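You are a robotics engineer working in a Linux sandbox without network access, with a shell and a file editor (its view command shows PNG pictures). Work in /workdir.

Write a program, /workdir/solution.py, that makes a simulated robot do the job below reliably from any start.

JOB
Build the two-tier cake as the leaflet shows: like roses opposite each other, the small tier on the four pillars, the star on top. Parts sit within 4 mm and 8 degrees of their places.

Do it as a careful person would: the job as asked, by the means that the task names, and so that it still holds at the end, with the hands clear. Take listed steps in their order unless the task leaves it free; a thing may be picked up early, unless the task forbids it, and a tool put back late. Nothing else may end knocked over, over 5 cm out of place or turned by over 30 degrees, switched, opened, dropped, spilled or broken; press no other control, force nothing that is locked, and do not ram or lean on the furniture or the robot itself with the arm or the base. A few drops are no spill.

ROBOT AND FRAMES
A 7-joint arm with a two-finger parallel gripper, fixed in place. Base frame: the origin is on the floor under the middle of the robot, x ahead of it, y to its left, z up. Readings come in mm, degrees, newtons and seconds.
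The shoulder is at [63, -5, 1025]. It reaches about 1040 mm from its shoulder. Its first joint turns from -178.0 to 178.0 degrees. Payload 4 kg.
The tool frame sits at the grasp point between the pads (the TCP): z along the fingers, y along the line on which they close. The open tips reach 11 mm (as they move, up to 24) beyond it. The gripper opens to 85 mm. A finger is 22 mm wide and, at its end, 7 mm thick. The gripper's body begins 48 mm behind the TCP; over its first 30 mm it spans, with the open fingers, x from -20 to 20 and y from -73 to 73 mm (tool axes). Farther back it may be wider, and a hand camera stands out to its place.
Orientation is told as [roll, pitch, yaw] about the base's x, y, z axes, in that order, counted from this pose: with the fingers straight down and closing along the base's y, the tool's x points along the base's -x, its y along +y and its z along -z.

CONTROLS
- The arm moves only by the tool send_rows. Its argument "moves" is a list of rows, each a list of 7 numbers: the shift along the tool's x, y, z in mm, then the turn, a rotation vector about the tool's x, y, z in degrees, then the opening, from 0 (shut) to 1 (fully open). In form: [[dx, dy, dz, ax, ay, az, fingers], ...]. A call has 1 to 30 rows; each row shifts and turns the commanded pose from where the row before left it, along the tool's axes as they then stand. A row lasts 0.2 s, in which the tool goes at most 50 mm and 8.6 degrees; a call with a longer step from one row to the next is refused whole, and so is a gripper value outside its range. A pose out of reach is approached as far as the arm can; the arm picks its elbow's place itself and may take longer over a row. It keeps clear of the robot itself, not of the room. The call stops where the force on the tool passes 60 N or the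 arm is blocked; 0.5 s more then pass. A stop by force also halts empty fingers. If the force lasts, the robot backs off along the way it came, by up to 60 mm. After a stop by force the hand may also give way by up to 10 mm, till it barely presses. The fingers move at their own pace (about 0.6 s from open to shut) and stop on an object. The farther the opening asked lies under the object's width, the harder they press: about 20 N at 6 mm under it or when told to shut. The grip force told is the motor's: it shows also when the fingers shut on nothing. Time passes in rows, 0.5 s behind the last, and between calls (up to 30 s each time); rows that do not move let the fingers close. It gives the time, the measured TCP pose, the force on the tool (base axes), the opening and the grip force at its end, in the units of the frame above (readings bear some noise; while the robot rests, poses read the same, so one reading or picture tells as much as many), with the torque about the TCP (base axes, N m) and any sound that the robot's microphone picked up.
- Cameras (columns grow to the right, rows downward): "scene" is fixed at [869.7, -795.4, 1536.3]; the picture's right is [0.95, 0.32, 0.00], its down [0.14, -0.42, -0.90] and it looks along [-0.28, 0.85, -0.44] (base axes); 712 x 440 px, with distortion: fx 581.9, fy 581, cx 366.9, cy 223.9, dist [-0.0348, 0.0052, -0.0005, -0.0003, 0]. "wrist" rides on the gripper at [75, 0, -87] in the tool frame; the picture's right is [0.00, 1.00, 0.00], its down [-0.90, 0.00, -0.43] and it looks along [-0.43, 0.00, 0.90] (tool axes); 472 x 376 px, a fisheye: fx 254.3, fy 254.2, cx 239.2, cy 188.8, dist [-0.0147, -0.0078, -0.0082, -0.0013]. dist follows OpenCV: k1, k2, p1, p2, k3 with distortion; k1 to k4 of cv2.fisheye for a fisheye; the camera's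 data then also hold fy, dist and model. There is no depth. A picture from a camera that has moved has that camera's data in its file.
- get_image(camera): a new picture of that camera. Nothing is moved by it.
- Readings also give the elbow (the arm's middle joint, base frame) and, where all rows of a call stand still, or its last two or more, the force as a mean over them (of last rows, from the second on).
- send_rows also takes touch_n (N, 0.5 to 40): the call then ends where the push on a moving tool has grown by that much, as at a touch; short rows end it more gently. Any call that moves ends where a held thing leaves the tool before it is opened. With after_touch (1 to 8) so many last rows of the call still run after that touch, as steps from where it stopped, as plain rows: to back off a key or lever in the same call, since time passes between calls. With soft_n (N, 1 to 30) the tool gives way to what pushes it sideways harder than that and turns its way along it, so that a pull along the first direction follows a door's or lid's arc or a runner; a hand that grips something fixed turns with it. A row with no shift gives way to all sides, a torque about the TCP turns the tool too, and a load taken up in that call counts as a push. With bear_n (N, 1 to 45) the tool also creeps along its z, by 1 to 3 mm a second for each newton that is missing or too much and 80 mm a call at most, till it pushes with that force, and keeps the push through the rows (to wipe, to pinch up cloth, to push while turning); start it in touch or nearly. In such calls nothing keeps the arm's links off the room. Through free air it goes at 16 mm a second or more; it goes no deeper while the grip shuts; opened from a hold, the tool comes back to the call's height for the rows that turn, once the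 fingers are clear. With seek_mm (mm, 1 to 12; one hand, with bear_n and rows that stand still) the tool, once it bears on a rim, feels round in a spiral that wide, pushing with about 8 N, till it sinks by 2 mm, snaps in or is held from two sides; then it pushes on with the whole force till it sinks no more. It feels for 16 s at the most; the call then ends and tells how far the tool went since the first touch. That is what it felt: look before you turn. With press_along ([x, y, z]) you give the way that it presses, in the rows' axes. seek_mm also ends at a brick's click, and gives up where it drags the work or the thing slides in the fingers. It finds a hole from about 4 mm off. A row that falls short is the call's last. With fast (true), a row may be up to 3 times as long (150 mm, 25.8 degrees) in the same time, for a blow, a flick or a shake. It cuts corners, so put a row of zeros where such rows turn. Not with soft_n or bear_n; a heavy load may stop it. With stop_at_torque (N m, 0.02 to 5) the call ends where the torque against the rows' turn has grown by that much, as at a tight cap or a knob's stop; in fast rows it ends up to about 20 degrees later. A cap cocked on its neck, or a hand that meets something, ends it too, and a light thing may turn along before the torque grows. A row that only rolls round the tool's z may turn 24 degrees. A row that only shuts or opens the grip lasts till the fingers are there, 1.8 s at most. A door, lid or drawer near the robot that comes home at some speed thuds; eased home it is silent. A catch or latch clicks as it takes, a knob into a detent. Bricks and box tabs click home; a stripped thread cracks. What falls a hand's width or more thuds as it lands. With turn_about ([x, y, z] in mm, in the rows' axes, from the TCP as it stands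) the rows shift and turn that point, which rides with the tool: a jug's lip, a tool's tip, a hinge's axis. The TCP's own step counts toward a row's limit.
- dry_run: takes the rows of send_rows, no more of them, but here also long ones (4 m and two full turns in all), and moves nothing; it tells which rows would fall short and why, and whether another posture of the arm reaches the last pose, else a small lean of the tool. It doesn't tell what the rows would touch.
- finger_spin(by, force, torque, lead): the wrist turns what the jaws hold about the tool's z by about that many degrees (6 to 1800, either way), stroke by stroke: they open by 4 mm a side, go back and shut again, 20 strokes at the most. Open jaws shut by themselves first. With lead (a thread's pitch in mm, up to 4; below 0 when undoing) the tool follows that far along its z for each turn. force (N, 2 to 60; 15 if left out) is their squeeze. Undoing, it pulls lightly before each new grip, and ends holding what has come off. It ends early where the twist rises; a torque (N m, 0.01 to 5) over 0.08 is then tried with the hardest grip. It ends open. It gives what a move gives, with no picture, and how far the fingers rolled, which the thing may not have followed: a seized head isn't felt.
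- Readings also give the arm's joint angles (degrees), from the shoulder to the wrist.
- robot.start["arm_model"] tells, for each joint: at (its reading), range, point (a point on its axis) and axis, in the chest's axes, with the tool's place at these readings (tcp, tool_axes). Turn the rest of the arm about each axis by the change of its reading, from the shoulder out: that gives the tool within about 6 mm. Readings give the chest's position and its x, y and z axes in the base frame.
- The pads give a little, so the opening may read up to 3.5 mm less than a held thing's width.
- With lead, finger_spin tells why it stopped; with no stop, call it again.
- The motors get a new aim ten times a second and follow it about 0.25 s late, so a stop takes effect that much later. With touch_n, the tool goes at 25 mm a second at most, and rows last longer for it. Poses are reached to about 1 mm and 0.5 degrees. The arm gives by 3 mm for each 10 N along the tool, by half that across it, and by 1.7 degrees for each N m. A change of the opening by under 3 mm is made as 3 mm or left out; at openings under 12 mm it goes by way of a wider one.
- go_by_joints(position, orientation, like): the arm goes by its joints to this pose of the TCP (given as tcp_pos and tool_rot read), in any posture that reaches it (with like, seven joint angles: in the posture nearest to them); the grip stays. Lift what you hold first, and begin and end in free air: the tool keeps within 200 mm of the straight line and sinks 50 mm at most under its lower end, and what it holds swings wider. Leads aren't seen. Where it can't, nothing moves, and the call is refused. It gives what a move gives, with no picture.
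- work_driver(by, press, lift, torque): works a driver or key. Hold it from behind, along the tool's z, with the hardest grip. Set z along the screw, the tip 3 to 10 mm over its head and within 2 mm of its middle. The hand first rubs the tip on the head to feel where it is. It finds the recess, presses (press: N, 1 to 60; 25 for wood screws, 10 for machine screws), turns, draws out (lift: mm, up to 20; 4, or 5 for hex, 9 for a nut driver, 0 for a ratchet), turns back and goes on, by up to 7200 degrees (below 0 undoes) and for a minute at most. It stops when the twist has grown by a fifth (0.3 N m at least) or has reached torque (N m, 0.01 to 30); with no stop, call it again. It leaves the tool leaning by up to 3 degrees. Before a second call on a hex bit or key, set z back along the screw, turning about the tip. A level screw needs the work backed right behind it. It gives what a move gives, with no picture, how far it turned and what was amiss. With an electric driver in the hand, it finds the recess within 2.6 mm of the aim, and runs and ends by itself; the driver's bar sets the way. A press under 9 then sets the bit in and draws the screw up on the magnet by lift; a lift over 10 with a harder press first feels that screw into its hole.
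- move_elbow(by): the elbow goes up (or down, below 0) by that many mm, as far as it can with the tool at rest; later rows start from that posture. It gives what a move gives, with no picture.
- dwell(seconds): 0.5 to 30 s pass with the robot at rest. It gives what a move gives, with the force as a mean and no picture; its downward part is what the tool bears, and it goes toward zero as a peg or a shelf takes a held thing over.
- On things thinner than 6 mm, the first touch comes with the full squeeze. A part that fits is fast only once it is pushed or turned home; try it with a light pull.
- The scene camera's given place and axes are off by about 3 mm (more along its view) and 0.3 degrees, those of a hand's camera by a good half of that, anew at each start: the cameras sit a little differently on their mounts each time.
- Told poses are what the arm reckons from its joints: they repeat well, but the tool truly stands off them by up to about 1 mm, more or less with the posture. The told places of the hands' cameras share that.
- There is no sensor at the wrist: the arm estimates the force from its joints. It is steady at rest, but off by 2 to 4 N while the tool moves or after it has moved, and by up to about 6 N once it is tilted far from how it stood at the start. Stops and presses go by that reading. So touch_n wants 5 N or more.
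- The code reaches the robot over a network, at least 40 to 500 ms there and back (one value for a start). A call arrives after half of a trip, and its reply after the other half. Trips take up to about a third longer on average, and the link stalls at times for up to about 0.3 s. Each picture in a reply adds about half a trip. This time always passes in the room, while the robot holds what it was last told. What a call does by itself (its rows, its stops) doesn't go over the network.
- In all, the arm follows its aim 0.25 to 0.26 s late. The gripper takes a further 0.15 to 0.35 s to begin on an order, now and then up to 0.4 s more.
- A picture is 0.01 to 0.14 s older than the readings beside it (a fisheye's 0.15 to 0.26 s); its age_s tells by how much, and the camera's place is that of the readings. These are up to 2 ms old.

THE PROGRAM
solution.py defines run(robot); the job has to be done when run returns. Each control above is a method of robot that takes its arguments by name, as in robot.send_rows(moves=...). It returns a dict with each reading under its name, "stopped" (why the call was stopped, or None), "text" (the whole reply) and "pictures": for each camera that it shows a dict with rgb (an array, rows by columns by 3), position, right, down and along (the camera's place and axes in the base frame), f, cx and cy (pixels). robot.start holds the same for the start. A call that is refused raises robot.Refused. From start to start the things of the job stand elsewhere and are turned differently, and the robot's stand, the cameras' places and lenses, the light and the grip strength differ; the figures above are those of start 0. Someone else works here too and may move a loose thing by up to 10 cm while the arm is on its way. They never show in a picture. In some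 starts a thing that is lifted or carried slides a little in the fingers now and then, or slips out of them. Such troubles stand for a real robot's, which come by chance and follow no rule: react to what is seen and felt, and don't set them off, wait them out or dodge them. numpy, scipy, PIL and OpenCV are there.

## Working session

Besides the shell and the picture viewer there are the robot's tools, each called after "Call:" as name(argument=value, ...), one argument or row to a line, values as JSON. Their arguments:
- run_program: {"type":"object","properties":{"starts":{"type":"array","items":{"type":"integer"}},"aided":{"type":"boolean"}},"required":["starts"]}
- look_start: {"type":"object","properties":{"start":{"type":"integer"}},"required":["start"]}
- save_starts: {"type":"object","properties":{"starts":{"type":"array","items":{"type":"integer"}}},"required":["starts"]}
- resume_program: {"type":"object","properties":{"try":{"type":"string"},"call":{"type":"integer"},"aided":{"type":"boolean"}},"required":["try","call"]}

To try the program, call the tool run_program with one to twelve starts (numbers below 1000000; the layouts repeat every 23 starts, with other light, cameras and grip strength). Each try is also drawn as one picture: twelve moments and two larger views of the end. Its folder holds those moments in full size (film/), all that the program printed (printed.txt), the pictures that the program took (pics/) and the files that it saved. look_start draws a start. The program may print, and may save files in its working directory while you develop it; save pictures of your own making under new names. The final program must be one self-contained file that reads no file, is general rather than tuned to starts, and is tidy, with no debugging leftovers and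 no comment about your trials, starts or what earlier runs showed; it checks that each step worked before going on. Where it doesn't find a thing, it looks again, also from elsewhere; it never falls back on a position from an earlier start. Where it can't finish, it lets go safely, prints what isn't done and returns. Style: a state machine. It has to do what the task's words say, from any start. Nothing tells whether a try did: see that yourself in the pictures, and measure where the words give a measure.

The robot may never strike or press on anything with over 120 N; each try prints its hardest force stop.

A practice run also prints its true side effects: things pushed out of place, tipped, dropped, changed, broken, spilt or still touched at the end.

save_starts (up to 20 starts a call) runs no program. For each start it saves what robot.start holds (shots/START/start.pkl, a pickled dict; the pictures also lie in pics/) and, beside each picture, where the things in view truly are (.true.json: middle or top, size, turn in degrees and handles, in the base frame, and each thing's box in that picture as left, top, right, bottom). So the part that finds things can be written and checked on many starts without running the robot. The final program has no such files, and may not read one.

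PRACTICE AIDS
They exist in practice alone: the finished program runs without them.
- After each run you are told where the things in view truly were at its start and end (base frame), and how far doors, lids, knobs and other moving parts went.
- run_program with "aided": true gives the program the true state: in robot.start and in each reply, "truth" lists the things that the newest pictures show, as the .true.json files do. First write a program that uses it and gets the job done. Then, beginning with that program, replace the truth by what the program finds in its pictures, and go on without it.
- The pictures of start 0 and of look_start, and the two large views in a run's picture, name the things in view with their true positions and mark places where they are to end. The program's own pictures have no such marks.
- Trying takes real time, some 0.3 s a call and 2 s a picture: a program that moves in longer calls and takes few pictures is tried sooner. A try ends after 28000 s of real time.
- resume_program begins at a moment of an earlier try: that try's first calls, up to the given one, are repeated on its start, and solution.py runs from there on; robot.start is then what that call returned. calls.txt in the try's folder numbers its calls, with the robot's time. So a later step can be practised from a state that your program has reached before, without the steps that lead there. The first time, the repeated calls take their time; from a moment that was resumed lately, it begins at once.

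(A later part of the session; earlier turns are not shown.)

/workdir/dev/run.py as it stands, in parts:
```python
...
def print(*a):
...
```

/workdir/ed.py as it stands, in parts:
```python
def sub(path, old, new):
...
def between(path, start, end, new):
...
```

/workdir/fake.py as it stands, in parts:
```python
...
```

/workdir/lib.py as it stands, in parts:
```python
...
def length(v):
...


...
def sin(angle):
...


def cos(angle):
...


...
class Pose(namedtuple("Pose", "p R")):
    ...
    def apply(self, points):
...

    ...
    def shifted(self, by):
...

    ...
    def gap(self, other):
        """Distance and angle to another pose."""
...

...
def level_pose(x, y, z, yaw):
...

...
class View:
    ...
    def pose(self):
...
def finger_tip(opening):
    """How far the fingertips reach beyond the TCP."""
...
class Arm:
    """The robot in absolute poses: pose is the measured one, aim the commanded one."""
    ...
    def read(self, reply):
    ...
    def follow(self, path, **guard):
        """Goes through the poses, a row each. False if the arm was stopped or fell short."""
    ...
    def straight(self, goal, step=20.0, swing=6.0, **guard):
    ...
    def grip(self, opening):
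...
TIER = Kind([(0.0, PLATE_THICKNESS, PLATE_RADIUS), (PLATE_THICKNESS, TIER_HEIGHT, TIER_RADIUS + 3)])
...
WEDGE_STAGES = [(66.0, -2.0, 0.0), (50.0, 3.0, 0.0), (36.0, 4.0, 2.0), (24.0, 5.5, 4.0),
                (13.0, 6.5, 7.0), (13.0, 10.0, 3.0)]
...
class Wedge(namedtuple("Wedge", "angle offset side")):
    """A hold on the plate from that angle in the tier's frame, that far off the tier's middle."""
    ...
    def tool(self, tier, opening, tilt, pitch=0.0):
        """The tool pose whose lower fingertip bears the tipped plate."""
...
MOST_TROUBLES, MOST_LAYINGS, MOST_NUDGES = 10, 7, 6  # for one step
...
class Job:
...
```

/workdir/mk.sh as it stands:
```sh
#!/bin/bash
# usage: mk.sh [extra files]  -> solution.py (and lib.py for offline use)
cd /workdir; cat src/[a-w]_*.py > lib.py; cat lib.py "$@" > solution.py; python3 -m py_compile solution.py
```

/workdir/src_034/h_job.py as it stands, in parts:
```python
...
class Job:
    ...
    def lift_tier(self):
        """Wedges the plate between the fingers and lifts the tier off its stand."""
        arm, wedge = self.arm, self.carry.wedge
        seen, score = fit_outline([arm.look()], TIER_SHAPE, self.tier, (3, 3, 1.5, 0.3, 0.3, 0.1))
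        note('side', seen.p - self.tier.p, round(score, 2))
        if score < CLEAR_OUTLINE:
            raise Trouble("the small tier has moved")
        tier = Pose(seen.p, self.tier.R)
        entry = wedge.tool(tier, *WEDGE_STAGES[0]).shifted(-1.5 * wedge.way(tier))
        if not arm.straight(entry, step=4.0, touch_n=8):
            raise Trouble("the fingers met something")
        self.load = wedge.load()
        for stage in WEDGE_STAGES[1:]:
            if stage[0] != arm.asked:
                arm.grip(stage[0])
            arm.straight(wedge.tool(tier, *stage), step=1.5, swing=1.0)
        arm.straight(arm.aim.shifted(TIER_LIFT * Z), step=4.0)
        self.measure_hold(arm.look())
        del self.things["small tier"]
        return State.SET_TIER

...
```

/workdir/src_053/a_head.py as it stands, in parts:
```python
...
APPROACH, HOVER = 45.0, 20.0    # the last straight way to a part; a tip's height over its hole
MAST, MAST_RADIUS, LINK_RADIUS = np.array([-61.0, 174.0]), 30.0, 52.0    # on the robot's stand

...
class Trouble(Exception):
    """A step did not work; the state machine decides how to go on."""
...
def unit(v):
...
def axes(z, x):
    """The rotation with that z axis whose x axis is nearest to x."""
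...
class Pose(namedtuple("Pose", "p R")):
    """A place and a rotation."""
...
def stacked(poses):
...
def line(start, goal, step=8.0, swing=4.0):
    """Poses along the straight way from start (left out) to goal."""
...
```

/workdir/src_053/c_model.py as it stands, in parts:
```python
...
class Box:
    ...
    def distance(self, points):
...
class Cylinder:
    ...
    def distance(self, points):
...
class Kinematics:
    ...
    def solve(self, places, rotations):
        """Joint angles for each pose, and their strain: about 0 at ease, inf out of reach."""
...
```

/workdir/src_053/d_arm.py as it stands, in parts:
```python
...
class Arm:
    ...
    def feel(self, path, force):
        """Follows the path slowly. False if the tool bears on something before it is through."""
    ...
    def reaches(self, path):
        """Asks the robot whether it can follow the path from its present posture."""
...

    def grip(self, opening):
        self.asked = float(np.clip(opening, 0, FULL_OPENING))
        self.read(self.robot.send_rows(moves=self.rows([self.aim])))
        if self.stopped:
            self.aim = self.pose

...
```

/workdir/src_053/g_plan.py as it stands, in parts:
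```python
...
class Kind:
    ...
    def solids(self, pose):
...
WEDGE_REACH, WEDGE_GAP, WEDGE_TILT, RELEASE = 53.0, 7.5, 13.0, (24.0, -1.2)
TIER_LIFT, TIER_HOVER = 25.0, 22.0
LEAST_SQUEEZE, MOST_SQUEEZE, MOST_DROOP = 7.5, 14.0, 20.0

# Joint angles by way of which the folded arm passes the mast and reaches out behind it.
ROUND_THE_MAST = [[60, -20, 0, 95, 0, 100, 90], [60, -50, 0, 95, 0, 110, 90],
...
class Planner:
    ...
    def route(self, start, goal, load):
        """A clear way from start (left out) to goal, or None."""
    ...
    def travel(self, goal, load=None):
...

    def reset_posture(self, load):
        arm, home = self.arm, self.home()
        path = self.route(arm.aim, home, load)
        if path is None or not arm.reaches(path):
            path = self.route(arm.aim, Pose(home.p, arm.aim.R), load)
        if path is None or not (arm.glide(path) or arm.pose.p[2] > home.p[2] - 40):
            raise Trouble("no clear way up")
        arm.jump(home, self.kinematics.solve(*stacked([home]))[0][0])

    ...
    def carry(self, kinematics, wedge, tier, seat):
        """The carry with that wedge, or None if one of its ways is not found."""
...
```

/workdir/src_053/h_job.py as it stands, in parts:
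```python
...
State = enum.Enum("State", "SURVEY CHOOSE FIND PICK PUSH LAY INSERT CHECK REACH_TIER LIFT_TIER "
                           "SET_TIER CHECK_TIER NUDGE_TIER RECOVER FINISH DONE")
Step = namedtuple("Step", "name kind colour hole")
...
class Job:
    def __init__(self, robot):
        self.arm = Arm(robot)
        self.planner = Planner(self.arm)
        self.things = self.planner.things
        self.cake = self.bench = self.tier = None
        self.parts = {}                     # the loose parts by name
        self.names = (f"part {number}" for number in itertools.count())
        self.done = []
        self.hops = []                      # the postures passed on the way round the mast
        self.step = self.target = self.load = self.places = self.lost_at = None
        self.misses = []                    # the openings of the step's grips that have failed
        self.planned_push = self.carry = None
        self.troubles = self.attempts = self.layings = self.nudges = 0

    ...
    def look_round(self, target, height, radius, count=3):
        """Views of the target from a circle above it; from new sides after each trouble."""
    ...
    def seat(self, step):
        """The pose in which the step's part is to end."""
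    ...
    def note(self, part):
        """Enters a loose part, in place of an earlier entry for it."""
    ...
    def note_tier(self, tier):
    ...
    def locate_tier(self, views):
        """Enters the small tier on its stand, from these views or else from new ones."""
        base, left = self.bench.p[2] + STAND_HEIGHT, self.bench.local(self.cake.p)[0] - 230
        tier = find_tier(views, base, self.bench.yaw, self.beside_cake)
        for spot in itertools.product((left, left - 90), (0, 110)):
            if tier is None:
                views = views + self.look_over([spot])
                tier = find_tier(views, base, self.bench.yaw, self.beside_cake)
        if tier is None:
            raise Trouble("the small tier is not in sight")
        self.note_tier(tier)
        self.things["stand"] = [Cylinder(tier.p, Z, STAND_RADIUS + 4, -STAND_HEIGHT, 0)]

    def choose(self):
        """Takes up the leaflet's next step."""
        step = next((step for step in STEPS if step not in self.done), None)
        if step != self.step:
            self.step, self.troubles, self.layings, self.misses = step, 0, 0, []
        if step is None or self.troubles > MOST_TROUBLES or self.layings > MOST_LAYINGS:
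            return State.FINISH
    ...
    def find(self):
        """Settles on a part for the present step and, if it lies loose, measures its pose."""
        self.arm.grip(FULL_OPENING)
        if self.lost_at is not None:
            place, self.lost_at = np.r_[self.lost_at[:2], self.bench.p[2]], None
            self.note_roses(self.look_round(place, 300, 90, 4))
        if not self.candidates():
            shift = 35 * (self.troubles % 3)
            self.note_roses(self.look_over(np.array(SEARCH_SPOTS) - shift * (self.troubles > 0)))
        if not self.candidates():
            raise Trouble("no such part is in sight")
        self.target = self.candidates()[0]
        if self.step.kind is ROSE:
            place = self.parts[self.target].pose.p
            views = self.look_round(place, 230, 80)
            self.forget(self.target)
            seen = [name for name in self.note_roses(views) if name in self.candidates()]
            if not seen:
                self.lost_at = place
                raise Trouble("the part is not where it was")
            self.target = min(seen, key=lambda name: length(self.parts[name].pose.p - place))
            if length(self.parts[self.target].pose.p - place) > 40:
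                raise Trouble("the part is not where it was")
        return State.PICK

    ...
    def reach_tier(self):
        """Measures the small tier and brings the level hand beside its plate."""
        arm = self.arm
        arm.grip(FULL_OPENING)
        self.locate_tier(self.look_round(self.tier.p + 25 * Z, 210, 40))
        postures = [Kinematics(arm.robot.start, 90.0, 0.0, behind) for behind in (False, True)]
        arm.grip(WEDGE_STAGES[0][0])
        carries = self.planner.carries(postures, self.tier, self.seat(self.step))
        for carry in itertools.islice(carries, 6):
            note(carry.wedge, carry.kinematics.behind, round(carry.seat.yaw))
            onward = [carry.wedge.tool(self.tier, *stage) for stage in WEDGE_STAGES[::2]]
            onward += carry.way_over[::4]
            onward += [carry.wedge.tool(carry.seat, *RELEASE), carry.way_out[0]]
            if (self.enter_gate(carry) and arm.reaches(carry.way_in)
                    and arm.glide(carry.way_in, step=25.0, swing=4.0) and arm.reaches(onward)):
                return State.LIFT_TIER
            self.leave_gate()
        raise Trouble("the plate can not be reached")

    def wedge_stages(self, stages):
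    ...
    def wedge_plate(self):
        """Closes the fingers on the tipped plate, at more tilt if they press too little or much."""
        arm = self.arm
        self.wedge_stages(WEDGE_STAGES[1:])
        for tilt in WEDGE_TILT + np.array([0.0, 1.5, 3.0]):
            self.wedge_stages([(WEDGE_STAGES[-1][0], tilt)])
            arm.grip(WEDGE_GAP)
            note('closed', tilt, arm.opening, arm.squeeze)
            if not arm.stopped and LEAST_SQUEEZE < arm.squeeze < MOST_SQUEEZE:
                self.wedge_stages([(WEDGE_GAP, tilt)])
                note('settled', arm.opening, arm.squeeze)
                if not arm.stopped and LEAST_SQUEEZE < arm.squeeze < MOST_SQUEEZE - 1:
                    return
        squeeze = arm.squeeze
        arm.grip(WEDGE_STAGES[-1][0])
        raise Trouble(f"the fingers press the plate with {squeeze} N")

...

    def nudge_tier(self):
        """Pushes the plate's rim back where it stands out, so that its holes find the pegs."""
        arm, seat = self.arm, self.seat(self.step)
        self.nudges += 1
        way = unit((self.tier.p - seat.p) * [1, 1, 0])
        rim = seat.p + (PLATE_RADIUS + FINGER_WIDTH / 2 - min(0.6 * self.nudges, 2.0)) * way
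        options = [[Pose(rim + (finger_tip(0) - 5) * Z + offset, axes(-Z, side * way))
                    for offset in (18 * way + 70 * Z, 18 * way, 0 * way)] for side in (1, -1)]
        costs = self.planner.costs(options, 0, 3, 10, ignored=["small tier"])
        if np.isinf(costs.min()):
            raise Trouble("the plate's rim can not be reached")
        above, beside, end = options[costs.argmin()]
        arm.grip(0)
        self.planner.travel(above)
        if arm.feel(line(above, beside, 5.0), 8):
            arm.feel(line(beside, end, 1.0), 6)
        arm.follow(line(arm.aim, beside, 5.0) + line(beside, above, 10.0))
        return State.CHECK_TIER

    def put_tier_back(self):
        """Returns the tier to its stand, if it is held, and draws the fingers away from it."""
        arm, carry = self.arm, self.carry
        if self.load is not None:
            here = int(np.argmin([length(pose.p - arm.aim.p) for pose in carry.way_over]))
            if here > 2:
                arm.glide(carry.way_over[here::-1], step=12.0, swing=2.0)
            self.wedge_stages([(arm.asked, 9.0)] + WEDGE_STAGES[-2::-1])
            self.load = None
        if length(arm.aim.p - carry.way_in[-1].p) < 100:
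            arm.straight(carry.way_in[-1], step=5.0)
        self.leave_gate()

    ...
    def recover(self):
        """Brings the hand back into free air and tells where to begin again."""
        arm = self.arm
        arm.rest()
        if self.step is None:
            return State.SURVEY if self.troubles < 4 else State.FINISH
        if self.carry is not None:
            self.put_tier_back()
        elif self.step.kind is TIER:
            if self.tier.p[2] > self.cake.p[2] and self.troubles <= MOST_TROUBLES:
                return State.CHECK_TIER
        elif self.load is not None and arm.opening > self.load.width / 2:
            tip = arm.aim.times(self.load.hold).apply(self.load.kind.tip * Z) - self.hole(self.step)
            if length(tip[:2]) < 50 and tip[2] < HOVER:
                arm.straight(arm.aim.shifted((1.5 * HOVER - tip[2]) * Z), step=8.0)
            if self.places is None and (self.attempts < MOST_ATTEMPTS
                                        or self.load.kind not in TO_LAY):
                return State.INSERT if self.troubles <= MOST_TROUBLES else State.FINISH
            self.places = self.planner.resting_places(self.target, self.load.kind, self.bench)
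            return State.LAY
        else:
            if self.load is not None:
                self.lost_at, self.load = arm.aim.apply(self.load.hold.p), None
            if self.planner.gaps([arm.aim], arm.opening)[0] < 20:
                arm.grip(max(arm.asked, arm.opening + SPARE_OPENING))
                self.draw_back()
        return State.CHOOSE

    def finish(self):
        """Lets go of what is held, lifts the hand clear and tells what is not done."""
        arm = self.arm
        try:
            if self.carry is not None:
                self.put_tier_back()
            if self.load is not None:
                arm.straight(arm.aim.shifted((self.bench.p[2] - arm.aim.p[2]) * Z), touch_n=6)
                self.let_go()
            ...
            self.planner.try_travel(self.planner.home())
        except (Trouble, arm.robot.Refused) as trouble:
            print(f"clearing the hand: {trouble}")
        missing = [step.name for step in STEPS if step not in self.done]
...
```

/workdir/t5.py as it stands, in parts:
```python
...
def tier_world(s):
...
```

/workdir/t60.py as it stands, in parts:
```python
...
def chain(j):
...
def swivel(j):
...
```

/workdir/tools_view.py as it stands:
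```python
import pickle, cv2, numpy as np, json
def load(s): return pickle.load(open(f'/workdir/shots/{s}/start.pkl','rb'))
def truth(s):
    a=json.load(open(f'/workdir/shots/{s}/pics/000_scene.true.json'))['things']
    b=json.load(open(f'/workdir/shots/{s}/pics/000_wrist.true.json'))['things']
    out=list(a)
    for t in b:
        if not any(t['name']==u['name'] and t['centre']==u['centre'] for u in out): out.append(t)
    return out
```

```bash
cd /workdir && cat > dev/w2.py <<'EOF'
import numpy as np
from scipy.spatial.transform import Rotation
def run(robot):
    R = Rotation.from_euler("xyz", robot.start["tool_rot"], degrees=True).as_matrix() @ np.diag([-1., 1, -1])
    up = R.T @ [0, 0, 1.]
    p = np.array(robot.start['tcp_pos'])
    c = min([(115, 503), (115, 433), (150, 468), (185, 574), (221, 397)], key=lambda c: abs(np.hypot(*(c - p[:2])) - 80) + 1000 * (c != CENTRE))
    way = np.r_[c - p[:2], 0]; way = R.T @ way / np.linalg.norm(way)
    def go(rows, w):
        o = robot.send_rows(moves=[[*map(float, r), 0, 0, 0, w / 85] for r in rows])
        return '%s/%s%s' % (o['grip_width'], o['grip_force'], '!' + o['stopped'][17:30] if o['stopped'] else '')
    for mode, rise in TRIALS:
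        s = rise * (up + 0.3 * way); out = []
        if mode == 'before':
            out += [go([s / 5] * 5, 13), go([0 * up], 7.5)]
        elif mode == 'wide':
            out += [go([-3.5 * up], 20), go([s / 5] * 5, 20), go([0 * up], 7.5), go([3.5 * up], 7.5)]
        else:
            out += [go([0 * up], 7.5), go([s / 5] * 5, 7.5), go([0 * up], 7.5)]
        out += [go([0 * up] * 2, 7.5), go([-2.5 * way / 2] * 2 + [-s / 5] * 5, 7.5), go([0 * up], 13)]
        go([2.5 * way / 2] * 2, 13)
        print(mode, rise, ' '.join(out))
EOF
(echo "CENTRE=(115,503); TRIALS=[('before',9),('before',9),('after',9),('before',6),('wide',6),('before',9),('after',12),('before',0)]"; cat dev/w2.py) > solution.py
```

```text
(no output)
```

Call:
resume_program(
  try="053_start51",
  call=382,
)

```text
start 51: the program ran to its end; ended at 648 s after 52 calls; force stops 0; side effects: none; picture: runs/062_start51/film.png
truly, at the start (base frame, mm): large cake tier middle [317.0, 351.0, 891.0], turned -39.0 degrees; small cake tier middle [115.0, 503.0, 921.0], turned -45.0 degrees; cake pillar middle [417.0, 201.0, 920.0], turned -45.0 degrees; pink sugar rose middle [659.0, 127.0, 863.0], turned -160.0 degrees; cake pillar middle [454.0, 164.0, 920.0], turned -45.0 degrees; pink sugar rose middle [457.0, 232.0, 863.0], turned 83.0 degrees; cake pillar middle [540.0, 80.0, 920.0], turned -45.0 degrees; yellow sugar rose middle [382.0, 88.0, 863.0], turned -177.0 degrees; cake pillar middle [576.0, 42.0, 920.0], turned -45.0 degrees; yellow sugar rose middle [656.0, 230.0, 859.0], turned 173.0 degrees; star topper middle [496.0, 120.0, 904.0], turned -45.0 degrees; fountain auger middle [592.0, -45.0, 928.0], turned -45.0 degrees; fountain column middle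 [655.0, 19.0, 930.0], turned -45.0 degrees
truly, at the end (base frame, mm): large cake tier middle [317.0, 351.0, 891.0], turned -39.0 degrees; small cake tier middle [140.0, 510.0, 921.0], turned -46.0 degrees; cake pillar middle [311.0, 417.0, 927.0], turned -16.0 degrees; pink sugar rose middle [268.0, 291.0, 926.0], turned -126.0 degrees; cake pillar middle [383.0, 357.0, 927.0], turned -18.0 degrees; pink sugar rose middle [367.0, 411.0, 926.0], turned -115.0 degrees; cake pillar middle [251.0, 345.0, 927.0], turned 66.0 degrees; yellow sugar rose middle [258.0, 401.0, 926.0], turned -144.0 degrees; cake pillar middle [324.0, 285.0, 927.0], turned -68.0 degrees; yellow sugar rose middle [378.0, 302.0, 926.0], turned -134.0 degrees; star topper middle [496.0, 120.0, 904.0], turned -45.0 degrees
before 9 13.6/1.0 10.3/8.4 9.9/8.0 8.4/3.6 13.6/0.7
before 9 13.6/0.9 9.9/6.8 9.9/5.4 8.4/2.3 13.2/0.5
after 9 8.4/4.0 9.7/6.4 9.7/5.9 9.7/5.9 7.9/3.3 13.2/1.1
before 6 13.2/0.9 7.9/12.6 7.9/12.2 7.3/10.8 12.8/0.6
wide 6 20.0/0.4 20.0/0.1 8.4/0.5 8.4/1.1 7.9/2.4 7.3/0.4 13.2/0.0
before 9 13.2/0.3 7.7/1.9 7.7/1.3 6.8/0.1 13.2/0.3
after 12 8.4/0.2 8.4/0.3 8.4/0.5 8.4/0.5 8.4/0.2 13.6/0.1
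before 0 13.6/0.4 7.3/0.1 7.3/0.0 7.3/0.0 13.2/0.1
```

```bash
cd /workdir && cat > dev/w3.py <<'EOF'

np.set_printoptions(precision=1, suppress=True, linewidth=200)
def run(robot):
    arm = Arm.__new__(Arm); arm.robot = robot; arm.read(robot.start); arm.aim = arm.pose; arm.asked = 66.
    wedge = Wedge(*WEDGE); tier0 = level_pose(*CENTRE, 895, -45)
    entry = wedge.tool(tier0, *WEDGE_STAGES[0]).shifted(-1.5 * wedge.way(tier0))
    print('offset of the program\'s tier', arm.pose.p - entry.p, arm.pose.gap(entry)[1].round(1))
    tier = tier0.shifted(arm.pose.p - entry.p); way = wedge.way(tier0)
    def truth():
        t = robot.get_image(camera='wrist')['truth']; t = t['things'] if isinstance(t, dict) else t
        t = [x for x in t if 'small' in x['name']][0]
        c = np.array(t['centre'], float); tilt = t.get('tilt', 0)
        foot = c - 26 * (sin(tilt) * way + cos(tilt) * Z)
        lower = -np.sign(arm.pose.R[2, 1]) * Y
        tips = np.array([arm.pose.apply(finger_tip(arm.opening) * Z + arm.opening / 2 * lower + x * X) for x in np.linspace(-11, 11, 12)])
        return '%s/%s t%.0f s%.1f r%.1f' % (arm.opening, arm.squeeze, tilt, (foot - tier0.p) @ way, length(tips - foot).min())
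    def stage(st, push=0):
        out = ''
        if st[0] != arm.asked:
            arm.grip(st[0]); out = truth() + ' > '
        arm.straight(wedge.tool(tier, *st).shifted(push * way), step=1.5, swing=1.0)
        print(st, out + truth())
    print(truth())
    for st in SEQ:
        if st == 'close': arm.grip(7.5); print('close', truth())
        elif st == 'wait': robot.dwell(seconds=5); print('wait', truth())
        else: stage(st[:3], *st[3:])
EOF
./mk.sh; (cat lib.py; echo "CENTRE=(115,503); WEDGE=(222.,-36,1); SEQ=WEDGE_STAGES[1:]+[(13,13,0),'wait','close','wait',(13,13,0),'close',(13,13,0),(13,9,0)]+WEDGE_STAGES[-2::-1]"; cat dev/w3.py) > solution.py
```

```text
(no output)
```

Call:
resume_program(
  try="053_start51",
  call=372,
  aided=true,
)

```text
start 51: the program ran to its end; ended at 616 s after 57 calls; force stops 0; side effects: none; picture: runs/063_start51/film.png
truly, at the start (base frame, mm): large cake tier middle [317.0, 351.0, 891.0], turned -39.0 degrees; small cake tier middle [115.0, 503.0, 921.0], turned -45.0 degrees; cake pillar middle [417.0, 201.0, 920.0], turned -45.0 degrees; pink sugar rose middle [659.0, 127.0, 863.0], turned -160.0 degrees; cake pillar middle [454.0, 164.0, 920.0], turned -45.0 degrees; pink sugar rose middle [457.0, 232.0, 863.0], turned 83.0 degrees; cake pillar middle [540.0, 80.0, 920.0], turned -45.0 degrees; yellow sugar rose middle [382.0, 88.0, 863.0], turned -177.0 degrees; cake pillar middle [576.0, 42.0, 920.0], turned -45.0 degrees; yellow sugar rose middle [656.0, 230.0, 859.0], turned 173.0 degrees; star topper middle [496.0, 120.0, 904.0], turned -45.0 degrees; fountain auger middle [592.0, -45.0, 928.0], turned -45.0 degrees; fountain column middle [655.0, 19.0, 930.0],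 turned -45.0 degrees
truly, at the end (base frame, mm): large cake tier middle [317.0, 351.0, 891.0], turned -39.0 degrees; small cake tier middle [116.0, 505.0, 921.0], turned -46.0 degrees; cake pillar middle [311.0, 417.0, 927.0], turned -16.0 degrees; pink sugar rose middle [268.0, 291.0, 926.0], turned -126.0 degrees; cake pillar middle [383.0, 357.0, 927.0], turned -18.0 degrees; pink sugar rose middle [367.0, 411.0, 926.0], turned -115.0 degrees; cake pillar middle [251.0, 345.0, 927.0], turned 66.0 degrees; yellow sugar rose middle [258.0, 401.0, 926.0], turned -144.0 degrees; cake pillar middle [324.0, 285.0, 927.0], turned -68.0 degrees; yellow sugar rose middle [378.0, 302.0, 926.0], turned -134.0 degrees; star topper middle [496.0, 120.0, 904.0], turned -45.0 degrees
offset of the program's tier [-0.7 -0.3 -0.5] 0.2
50.8/0.8 t2 s1.3 r53.6
(50.0, 3.0, 0.0) 50.8/0.5 t2 s1.3 r53.6 > 50.8/0.8 t2 s-0.5 r53.8
(36.0, 4.0, 2.0) 36.7/0.4 t6 s0.8 r53.5 > 36.7/0.7 t3 s-0.0 r53.6
(24.0, 5.5, 4.0) 24.4/0.5 t7 s0.4 r53.3 > 24.4/0.7 t5 s0.4 r53.5
(13.0, 6.5, 7.0) 13.6/0.9 t8 s-0.1 r53.0 > 13.6/0.5 t6 s-0.1 r53.3
(13.0, 10.0, 3.0) 13.6/0.5 t9 s0.8 r53.5
(13, 13, 0) 13.6/0.6 t11 s1.7 r54.4
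wait 13.6/0.6 t11 s1.7 r54.4
close 9.2/5.5 t13 s0.9 r53.8
wait 9.2/5.5 t13 s1.8 r54.7
(13, 13, 0) 13.2/0.4 t11 s1.7 r54.5 > 13.2/0.1 t11 s1.7 r54.4
close 7.7/9.8 t10 s2.6 r55.2
(13, 13, 0) 13.6/0.8 t12 s2.6 r55.4 > 13.6/0.5 t12 s2.6 r55.4
(13, 9, 0) 13.6/0.4 t8 s2.2 r55.4
(13.0, 6.5, 7.0) 13.2/0.5 t6 s2.2 r55.5
(24.0, 5.5, 4.0) 24.9/0.9 t4 s1.8 r55.6 > 24.9/0.5 t5 s2.6 r56.1
(36.0, 4.0, 2.0) 36.1/0.2 t2 s2.7 r56.8 > 36.1/0.2 t4 s1.8 r55.4
(50.0, 3.0, 0.0) 50.4/0.8 t0 s1.8 r57.1 > 50.4/1.3 t3 s3.1 r57.4
(66.0, -2.0, 0.0) 66.4/0.1 t0 s1.8 r59.0 > 66.4/0.0 t0 s1.8 r55.1
```

```bash
cd /workdir && cat > t62.py <<'EOF'
from t60 import *
import t5
for d in sorted(sum([glob.glob('runs/%s*'%a) for a in sys.argv[1:]],[])):
    try: notes=open(d+'/notes.txt').read()
    except: continue
    s=int(d.split('start')[1])%23
    P,B,cake,tier=t5.tier_world(s); sh=P.kinematics.shoulder
    T=t5.truth(s); 
    t0=min([int(x) for x in re.findall(r'small tier/\w+ c(\d+)',notes)]+[10**6]); t1=min([int(x) for x in re.findall(r'star/\w+ c(\d+)',notes)]+[10**6])
    best={}
    for l in open(d+'/moves.txt'):
        n=int(l.split()[0]); j=eval(re.search(r' j=(\[.*?\])',l)[1]); e,w,t=chain(j)
        pts=sh+np.concatenate([np.linspace(0.3*e,e,10),np.linspace(e,w,16)])
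        things={k:v for k,v in P.things.items() if k!='mast'}
        if n>=t1: things['small tier']=TIER.solids(cake.shifted(48*Z))
        g={k:min(s.distance(pts).min() for s in S) for k,S in things.items()}
        k=min(g,key=g.get); ph='tier' if t0<=n<t1 else 'rest'
        i=min((s.distance(pts).min(),s.distance(pts).argmin()) for s in things[k])[1]
        best[ph]=min(best.get(ph,(999,)),(round(g[k]),k,n,int(i),round(swivel(j)[0])))
    print(d[5:],best)
EOF
python3 t62.py 046 051 052 053
```

```text
046_start12 {'rest': (57, 'fountain kit', 120, 25, 36), 'tier': (97, 'counter', 495, 25, 4)}
046_start17 {'rest': (45, 's4', 300, 25, -47), 'tier': (118, 'counter', 479, 25, 8)}
046_start18 {'rest': (46, 's4', 301, 25, -60), 'tier': (85, 'counter', 432, 25, 13)}
046_start19 {'rest': (50, 's4', 267, 24, -67), 'tier': (96, 'side table', 410, 25, -64)}
046_start2 {'rest': (39, 's4', 150, 25, -63), 'tier': (116, 'counter', 401, 25, 7)}
046_start20 {'rest': (55, 'leaflet', 87, 25, -55), 'tier': (102, 'side table', 429, 25, -49)}
046_start21 {'rest': (51, 's4', 178, 21, -66), 'tier': (98, 'counter', 444, 25, 4)}
046_start8 {'rest': (96, 'leaflet', 176, 25, -61), 'tier': (87, 'counter', 365, 25, 9)}
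051_start46 {'rest': (50, 's5', 185, 20, -81), 'tier': (110, 'counter', 414, 25, 5)}
051_start49 {'rest': (49, 's4', 321, 24, -73), 'tier': (118, 'side table', 483, 25, -50)}
051_start50 {'rest': (67, 'leaflet', 152, 25, -45), 'tier': (85, 'counter', 402, 25, 11)}
051_start52 {'rest': (53, 's4', 273, 25, -56), 'tier': (131, 'counter', 401, 25, 6)}
051_start53 {'rest': (74, 's4', 284, 25, -48), 'tier': (77, 'counter', 428, 25, 11)}
051_start58 {'rest': (56, 'fountain kit', 90, 25, 10), 'tier': (99, 'counter', 485, 25, 4)}
051_start60 {'rest': (74, 's4', 300, 23, -62), 'tier': (106, 'side table', 516, 25, -43)}
051_start61 {'rest': (43, 's4', 275, 25, -64), 'tier': (104, 'side table', 419, 25, -97)}
051_start67 {'rest': (69, 's7', 94, 24, -53)}
051_start68 {'rest': (41, 's4', 207, 25, -37), 'tier': (132, 'counter', 384, 25, 6)}
052_start113 {'rest': (50, 'fountain kit', 141, 25, 32), 'tier': (98, 'counter', 448, 25, 4)}
052_start67 {'rest': (59, 's6', 317, 21, -75), 'tier': (111, 'counter', 454, 25, 5)}
052_start90 {'rest': (48, 's6', 298, 16, -84), 'tier': (98, 'counter', 440, 25, 4)}
053_start47 {'rest': (65, 's4', 273, 23, -55), 'tier': (122, 'side table', 406, 25, -60)}
053_start48 {'rest': (35, 's4', 86, 25, 1), 'tier': (122, 'counter', 426, 25, 8)}
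053_start51 {'rest': (50, 's5', 210, 21, -68), 'tier': (96, 'side table', 687, 25, -103)}
053_start54 {'rest': (57, 'fountain kit', 173, 25, -46), 'tier': (90, 'counter', 453, 25, 11)}
053_start55 {'rest': (32, 's4', 270, 25, -68), 'tier': (112, 'side table', 402, 25, -37)}
053_start56 {'rest': (59, 's4', 176, 25, -39), 'tier': (78, 'counter', 558, 25, 4)}
053_start57 {'rest': (66, 's4', 151, 24, -58), 'tier': (101, 'side table', 391, 25, -34)}
053_start59 {'rest': (40, 's4', 254, 25, -47), 'tier': (88, 'counter', 389, 25, 3)}
053_start62 {'rest': (48, 'leaflet', 180, 25, -54), 'tier': (80, 'fountain kit', 408, 25, 5)}
053_start63 {'rest': (56, 's4', 240, 25, -38), 'tier': (119, 'counter', 474, 25, 7)}
053_start64 {'rest': (62, 'fountain kit', 210, 25, 5), 'tier': (86, 'counter', 394, 25, 13)}
053_start65 {'rest': (78, 's4', 214, 22, -60), 'tier': (97, 'side table', 414, 25, -64)}
```

```bash
cd /workdir && cat > e1.py <<'EOF'
from ed import *
sub('d', '''    def grip(self, opening):
''', '''    def raise_elbow(self, by):
        self.read(self.robot.move_elbow(by=float(by)))
        if self.stopped:
            self.aim = self.pose

    def grip(self, opening):
''')
sub('g', '''        arm = self.arm
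        path = self.route(arm.aim, goal, load)
        if path is None or not arm.reaches(path):
            self.reset_posture(load)
''', '''        arm = self.arm
        self.mend_posture(load)
        path = self.route(arm.aim, goal, load)
        if path is None or not arm.reaches(path):
            self.reset_posture(load)
''')
sub('g', '''    def reset_posture(self, load):
''', '''    def mend_posture(self, load):
        """Keeps the elbow high over the things: it drifts down, most with the shoulder flipped."""
        arm = self.arm
        if abs(arm.joints[2]) > 90:
            self.reset_posture(load)
        usual = self.kinematics.solve(*stacked([arm.aim]))[0][0]
        sag = self.kinematics.upper * (cos(usual[1]) - cos(arm.joints[1]))
        if sag > MOST_SAG:
            note('elbow', round(sag))
            arm.raise_elbow(sag)

    def reset_posture(self, load):
''')
sub('a', '''MAST, MAST_RADIUS''', '''MOST_SAG = 35.0                 # of the elbow under its usual place
MAST, MAST_RADIUS''')
sub('g', '''TIER_LIFT, TIER_HOVER = 25.0, 22.0
LEAST_SQUEEZE, MOST_SQUEEZE, MOST_DROOP = 7.5, 14.0, 20.0
''', '''TIER_LIFT, TIER_HOVER = 25.0, 22.0
TIER_SLIP = 4.5                                      # how far wedging squeezes the plate away
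LEAST_SQUEEZE, MOST_SQUEEZE, MOST_DROOP = 8.0, 14.0, 20.0
''')
sub('h', '''        self.wedge_stages(WEDGE_STAGES[1:])
        for tilt''', '''        for stage in WEDGE_STAGES[1:]:
            self.wedge_stages([stage])
            if arm.squeeze > LEAST_SQUEEZE / 2:
                raise Trouble("the lower finger has caught on something")
        for tilt''')
sub('h', '''        """Returns the tier to its stand, if it is held, and draws the fingers away from it."""''',
 '''        """Returns the tier to the middle of its stand, if it is held, and draws the hand away."""''')
sub('h', '''            self.wedge_stages([(arm.asked, 9.0)] + WEDGE_STAGES[-2::-1])
''', '''            self.tier = self.tier.shifted(-TIER_SLIP * carry.wedge.way(self.tier))
            self.wedge_stages([(arm.asked, 9.0)] + WEDGE_STAGES[-2::-1])
''')
EOF
python3 e1.py; grep -n "def put_tier_back" -A16 src/h_job.py
```

```text
680:    def put_tier_back(self):
681-        """Returns the tier to the middle of its stand, if it is held, and draws the hand away."""
682-        arm, carry = self.arm, self.carry
683-        if self.load is not None:
684-            here = int(np.argmin([length(pose.p - arm.aim.p) for pose in carry.way_over]))
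685-            if here > 2:
686-                arm.glide(carry.way_over[here::-1], step=12.0, swing=2.0)
687-            self.tier = self.tier.shifted(-TIER_SLIP * carry.wedge.way(self.tier))
688-            self.wedge_stages([(arm.asked, 9.0)] + WEDGE_STAGES[-2::-1])
689-            self.load = None
690-        if length(arm.aim.p - carry.way_in[-1].p) < 100:
691-            arm.straight(carry.way_in[-1], step=5.0)
692-        self.leave_gate()
693-
694-    # ---- when a step has not worked -----------------------------------------------------
695-    def recover(self):
696-        """Brings the hand back into free air and tells where to begin again."""
```

```bash
cd /workdir && cat > e2.py <<'EOF'
from ed import *
sub('h', '''        for stage in WEDGE_STAGES[1:]:
            self.wedge_stages([stage])
            if arm.squeeze > LEAST_SQUEEZE / 2:
                raise Trouble("the lower finger has caught on something")
        for tilt''', '''        self.wedge_stages(WEDGE_STAGES[1:])
        for tilt''')
EOF
python3 e2.py; python3 - <<'EOF'
s=open('/workdir/dev/w3.py').read()
s=s.replace("        elif st == 'wait'","        elif st == 'pull': tier = tier.shifted(-TIER_SLIP * way)\n        elif st == 'wait'").replace("        print(st, out + truth())","        if st[0]==66: print(st, truth())").replace("out = truth() + ' > '","pass")
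open('/workdir/dev/w4.py','w').write(s)
EOF
./mk.sh; (cat lib.py; echo "CENTRE=(115,503); WEDGE=(222.,-36,1); SEQ=WEDGE_STAGES[1:]+[(13,13,0),'close',(13,14.5,0),'close',(13,16,0),'close',(13,16,0),'pull',(13,9,0)]+WEDGE_STAGES[-2::-1]"; cat dev/w4.py) > solution.py
```

```text
(no output)
```

Call:
resume_program(
  try="053_start51",
  call=372,
  aided=true,
)

```text
start 51: the program ran to its end; ended at 605 s after 34 calls; force stops 0; side effects: none; picture: runs/064_start51/film.png
truly, at the start (base frame, mm): large cake tier middle [317.0, 351.0, 891.0], turned -39.0 degrees; small cake tier middle [115.0, 503.0, 921.0], turned -45.0 degrees; cake pillar middle [417.0, 201.0, 920.0], turned -45.0 degrees; pink sugar rose middle [659.0, 127.0, 863.0], turned -160.0 degrees; cake pillar middle [454.0, 164.0, 920.0], turned -45.0 degrees; pink sugar rose middle [457.0, 232.0, 863.0], turned 83.0 degrees; cake pillar middle [540.0, 80.0, 920.0], turned -45.0 degrees; yellow sugar rose middle [382.0, 88.0, 863.0], turned -177.0 degrees; cake pillar middle [576.0, 42.0, 920.0], turned -45.0 degrees; yellow sugar rose middle [656.0, 230.0, 859.0], turned 173.0 degrees; star topper middle [496.0, 120.0, 904.0], turned -45.0 degrees; fountain auger middle [592.0, -45.0, 928.0], turned -45.0 degrees; fountain column middle [655.0, 19.0, 930.0], turned -45.0 degrees
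truly, at the end (base frame, mm): large cake tier middle [317.0, 351.0, 891.0], turned -39.0 degrees; small cake tier middle [119.0, 505.0, 921.0], turned -46.0 degrees; cake pillar middle [311.0, 417.0, 927.0], turned -16.0 degrees; pink sugar rose middle [268.0, 291.0, 926.0], turned -126.0 degrees; cake pillar middle [383.0, 357.0, 927.0], turned -18.0 degrees; pink sugar rose middle [367.0, 411.0, 926.0], turned -115.0 degrees; cake pillar middle [251.0, 345.0, 927.0], turned 66.0 degrees; yellow sugar rose middle [258.0, 401.0, 926.0], turned -144.0 degrees; cake pillar middle [324.0, 285.0, 927.0], turned -68.0 degrees; yellow sugar rose middle [378.0, 302.0, 926.0], turned -134.0 degrees; star topper middle [496.0, 120.0, 904.0], turned -45.0 degrees
offset of the program's tier [-0.7 -0.3 -0.5] 0.2
50.8/0.8 t2 s1.3 r53.6
close 9.2/5.0 t13 s0.9 r54.1
close 9.7/6.2 t14 s2.7 r55.1
close 9.9/4.9 t15 s4.0 r56.4
(66.0, -2.0, 0.0) 66.0/0.1 t0 s4.5 r63.7
```

```bash
cd /workdir && cat > dev/w5.py <<'EOF'

def run(robot):
    arm = Arm.__new__(Arm); arm.robot = robot; arm.read(robot.start); arm.aim = arm.pose; arm.asked = 66.
    wedge = Wedge(*WEDGE); tier0 = level_pose(*CENTRE, 895, -45); way = wedge.way(tier0)
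    def truth():
        t = robot.get_image(camera='wrist')['truth']; t = t['things'] if isinstance(t, dict) else t
        t = [x for x in t if 'small' in x['name']][0]
        return level_pose(*t['centre'][:2], 894.5, -45)
    def stage(tier, st):
        if st[0] != arm.asked: arm.grip(st[0])
        arm.straight(wedge.tool(tier, *st), step=2.5, swing=1.5)
    res = {}; offs = []
    for trial in TRIALS:
        mode, tilt, pre = trial
        tier = truth(); off = (tier.p - tier0.p) * [1, 1, 0]; offs.append(round(off @ way))
        if length(off) > 9: print('off', off); break
        arm.straight(wedge.tool(tier, *WEDGE_STAGES[0]).shifted(-1.5 * way), step=2.5)
        for st in WEDGE_STAGES[1:]: stage(tier, st)
        stage(tier, (pre, tilt, 0))
        if mode == 'grip': arm.grip(7.5)
        elif mode == 'rise': arm.asked = 7.5; arm.follow([arm.aim.shifted(k * Z) for k in (0, 1.5, 3, 4.5)])
        elif mode == 'still': arm.asked = 7.5; arm.follow([arm.aim] * 9)
        elif mode == 'two': arm.grip(10.6); arm.grip(7.5)
        res.setdefault(trial, []).append('%s/%s' % (arm.opening, arm.squeeze))
        arm.straight(arm.aim.shifted(-off - 2 * way), step=1.5)
        tier = tier.shifted(-off - 2 * way)
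        for st in [(13, 9, 0)] + WEDGE_STAGES[-2::-1]: stage(tier, st)
    for k, v in res.items(): print(k, ' '.join(v))
    print(offs)
EOF
(cat lib.py; echo "CENTRE=(115,503); WEDGE=(222.,-36,1); TRIALS=[('grip',11,13),('grip',13,13),('grip',15,13),('grip',13,18),('rise',12,13),('still',13,13),('two',13,13.7)]*8"; cat dev/w5.py) > solution.py
```

```text
(no output)
```

Call:
resume_program(
  try="053_start51",
  call=372,
  aided=true,
)

```text
start 51: the program ran to its end; ended at 1208 s after 535 calls; force stops 0; side effects: none; picture: runs/065_start51/film.png
truly, at the start (base frame, mm): large cake tier middle [317.0, 351.0, 891.0], turned -39.0 degrees; small cake tier middle [115.0, 503.0, 921.0], turned -45.0 degrees; cake pillar middle [417.0, 201.0, 920.0], turned -45.0 degrees; pink sugar rose middle [659.0, 127.0, 863.0], turned -160.0 degrees; cake pillar middle [454.0, 164.0, 920.0], turned -45.0 degrees; pink sugar rose middle [457.0, 232.0, 863.0], turned 83.0 degrees; cake pillar middle [540.0, 80.0, 920.0], turned -45.0 degrees; yellow sugar rose middle [382.0, 88.0, 863.0], turned -177.0 degrees; cake pillar middle [576.0, 42.0, 920.0], turned -45.0 degrees; yellow sugar rose middle [656.0, 230.0, 859.0], turned 173.0 degrees; star topper middle [496.0, 120.0, 904.0], turned -45.0 degrees; fountain auger middle [592.0, -45.0, 928.0], turned -45.0 degrees; fountain column middle [655.0, 19.0, 930.0], turned -45.0 degrees
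truly, at the end (base frame, mm): large cake tier middle [317.0, 351.0, 891.0], turned -39.0 degrees; small cake tier middle [125.0, 509.0, 921.0], turned -59.0 degrees; cake pillar middle [311.0, 417.0, 927.0], turned -16.0 degrees; pink sugar rose middle [268.0, 291.0, 926.0], turned -126.0 degrees; cake pillar middle [383.0, 357.0, 927.0], turned -18.0 degrees; pink sugar rose middle [367.0, 411.0, 926.0], turned -115.0 degrees; cake pillar middle [251.0, 345.0, 927.0], turned 66.0 degrees; yellow sugar rose middle [258.0, 401.0, 926.0], turned -144.0 degrees; cake pillar middle [324.0, 285.0, 927.0], turned -68.0 degrees; yellow sugar rose middle [378.0, 302.0, 926.0], turned -134.0 degrees; star topper middle [496.0, 120.0, 904.0], turned -45.0 degrees
off [10.  6. -0.]
('grip', 11, 13) 9.2/3.6 6.8/11.7 8.8/2.2
('grip', 13, 13) 9.2/6.1 9.2/4.7 9.2/2.6
('grip', 15, 13) 9.9/4.7 9.7/7.3 9.2/3.7
('grip', 13, 18) 9.7/12.1 9.7/4.5 8.8/11.1
('rise', 12, 13) 9.9/5.8 9.2/5.6 7.7/12.4
('still', 13, 13) 9.2/3.3 7.9/11.5 8.4/4.6
('two', 13, 13.7) 7.9/9.8 9.2/3.9 8.8/2.1
[2, 0, 0, 3, 1, 0, 0, 0, 1, 0, 0, 1, 2, 1, 2, 0, 3, 5, 3, 4, 6, 12]
```

```bash
cd /workdir && cat > e3.py <<'EOF'
from ed import *
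sub('g', '''TIER_SLIP = 4.5                                      # how far wedging squeezes the plate away
''', '')
sub('h', '''        """Returns the tier to the middle of its stand, if it is held, and draws the hand away."""''',
 '''        """Returns the tier to its stand, if it is held, and draws the fingers away from it."""''')
sub('h', '''            self.tier = self.tier.shifted(-TIER_SLIP * carry.wedge.way(self.tier))
''', '')
sub('h', '''"SET_TIER CHECK_TIER NUDGE_TIER RECOVER FINISH DONE")''', '''"SET_TIER CHECK_TIER NUDGE_TIER CENTRE_TIER RECOVER FINISH DONE")''')
sub('h', '''        self.cake = self.bench = self.tier = None
''', '''        self.cake = self.bench = self.tier = self.stand = None
''')
sub('h', '''        self.note_tier(tier)
        self.things["stand"] = [Cylinder(tier.p, Z, STAND_RADIUS + 4, -STAND_HEIGHT, 0)]
''', '''        self.note_tier(tier)
        if self.step is None or not self.troubles or length(tier.p - self.stand.p) > 30:
            self.stand = tier
            self.things["stand"] = [Cylinder(tier.p, Z, STAND_RADIUS + 4, -STAND_HEIGHT, 0)]

    def measure_tier(self):
        self.arm.grip(FULL_OPENING)
        self.locate_tier(self.look_round(self.tier.p + 25 * Z, 210, 40))
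''')
sub('h', '''        arm.grip(FULL_OPENING)
        self.locate_tier(self.look_round(self.tier.p + 25 * Z, 210, 40))
        postures''', '''        self.measure_tier()
        postures''')
sub('h', '''        """Closes the fingers on the tipped plate, at more tilt if they press too little or much."""''',
 '''        """Closes the fingers on the tipped plate, and again if they press too little or much."""''')
sub('h', 'np.array([0.0, 1.5, 3.0])', 'np.array([0.0, 0.5, 1.0])')
between('h', '    def nudge_tier(self):', '    def put_tier_back', '''    def push_rim(self, goal, beyond):
        """Pushes the plate's rim in where it stands out from the goal, and that far beyond."""
        arm, offset = self.arm, (self.tier.p - goal.p) * [1, 1, 0]
        way, clear = unit(offset), offset + 14 * unit(offset)
        rim = goal.p + (PLATE_RADIUS + FINGER_WIDTH / 2 - beyond) * way
        options = [[Pose(rim + (finger_tip(0) - 5) * Z + shift, axes(-Z, side * way))
                    for shift in (clear + 70 * Z, clear, 0 * way)] for side in (1, -1)]
        costs = self.planner.costs(options, 0, 3, 10, ignored=["small tier"])
        if np.isinf(costs.min()):
            raise Trouble("the plate's rim can not be reached")
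        above, beside, end = options[costs.argmin()]
        arm.grip(0)
        self.planner.travel(above)
        if arm.feel(line(above, beside, 5.0), 8):
            arm.feel(line(beside, end, 1.0), 6)
        arm.follow(line(arm.aim, beside, 5.0) + line(beside, above, 10.0))

    def nudge_tier(self):
        """Pushes the plate along the pillars' pegs, so that its holes find them."""
        self.nudges += 1
        self.push_rim(self.seat(self.step), min(0.6 * self.nudges, 2.0))
        return State.CHECK_TIER

    def centre_tier(self):
        """Pushes the tier back to the middle of its stand, if wedging has squeezed it away."""
        self.measure_tier()
        if length((self.tier.p - self.stand.p)[:2]) > 3:
            self.push_rim(self.stand, 1.0)
            self.note_tier(self.stand)
        return State.CHOOSE

''')
sub('h', '''            self.put_tier_back()
        elif self.step.kind is TIER:
            if self.tier''', '''            self.put_tier_back()
            return State.CENTRE_TIER
        if self.step.kind is TIER:
            if self.tier''')
EOF
python3 e3.py; grep -n "def recover" -A32 src/h_job.py; cat dev/skip.py
```

```text
708:    def recover(self):
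709-        """Brings the hand back into free air and tells where to begin again."""
710-        arm = self.arm
711-        arm.rest()
712-        if self.step is None:
713-            return State.SURVEY if self.troubles < 4 else State.FINISH
714-        if self.carry is not None:
715-            self.put_tier_back()
716-            return State.CENTRE_TIER
717-        if self.step.kind is TIER:
718-            if self.tier.p[2] > self.cake.p[2] and self.troubles <= MOST_TROUBLES:
719-                return State.CHECK_TIER
720-        elif self.load is not None and arm.opening > self.load.width / 2:
721-            tip = arm.aim.times(self.load.hold).apply(self.load.kind.tip * Z) - self.hole(self.step)
722-            if length(tip[:2]) < 50 and tip[2] < HOVER:
723-                arm.straight(arm.aim.shifted((1.5 * HOVER - tip[2]) * Z), step=8.0)
724-            if self.places is None and (self.attempts < MOST_ATTEMPTS
725-                                        or self.load.kind not in TO_LAY):
726-                return State.INSERT if self.troubles <= MOST_TROUBLES else State.FINISH
727-            self.places = self.planner.resting_places(self.target, self.load.kind, self.bench)
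728-            return State.LAY
729-        else:
730-            if self.load is not None:
731-                self.lost_at, self.load = arm.aim.apply(self.load.hold.p), None
732-            if self.planner.gaps([arm.aim], arm.opening)[0] < 20:
733-                arm.grip(max(arm.asked, arm.opening + SPARE_OPENING))
734-                self.draw_back()
735-        return State.CHOOSE
736-
737-    def finish(self):
738-        """Lets go of what is held, lifts the hand clear and tells what is not done."""
739-        arm = self.arm
740-        try:
_SKIP=("back pink rose","left yellow rose","right yellow rose","front pink rose")
```

```bash
cd /workdir && cat > e4.py <<'EOF'
from ed import *
sub('h', '''        if self.carry is not None:
            self.put_tier_back()
            return State.CENTRE_TIER
        if self.step.kind is TIER:
            if self.tier.p[2] > self.cake.p[2] and self.troubles <= MOST_TROUBLES:
                return State.CHECK_TIER
        elif''', '''        if self.step.kind is TIER:
            wedged = self.carry is not None
            if wedged:
                self.put_tier_back()
            if self.tier.p[2] > self.cake.p[2] and self.troubles <= MOST_TROUBLES:
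                return State.CHECK_TIER
            if self.tier.p[2] < self.cake.p[2] and wedged:
                return State.CENTRE_TIER
        elif''')
sub('h', '''        except (Trouble, arm.robot.Refused) as trouble:
            print(f"clearing''', '''        except (Trouble, ValueError, arm.robot.Refused) as trouble:
            print(f"clearing''')
EOF
python3 e4.py; cat > dev/force.py <<'EOF'
_wp = Job.wedge_plate
def _forced(self):
    global MOST_SQUEEZE
    if self.troubles < 1:
        MOST_SQUEEZE = 1.0
    try: _wp(self)
    finally: MOST_SQUEEZE = 14.0
Job.wedge_plate = _forced
_pr = Job.push_rim
def _spy_rim(self, goal, beyond):
    print('push rim', self.tier.p - goal.p); _pr(self, goal, beyond)
Job.push_rim = _spy_rim
_mt = Job.measure_tier
def _spy_mt(self):
    _mt(self); print('tier off', self.tier.p - self.stand.p, round(self.tier.yaw))
Job.measure_tier = _spy_mt
EOF
./mk.sh dev/skip.py dev/hooks.py dev/force.py dev/run.py
```

```text
(no output)
```

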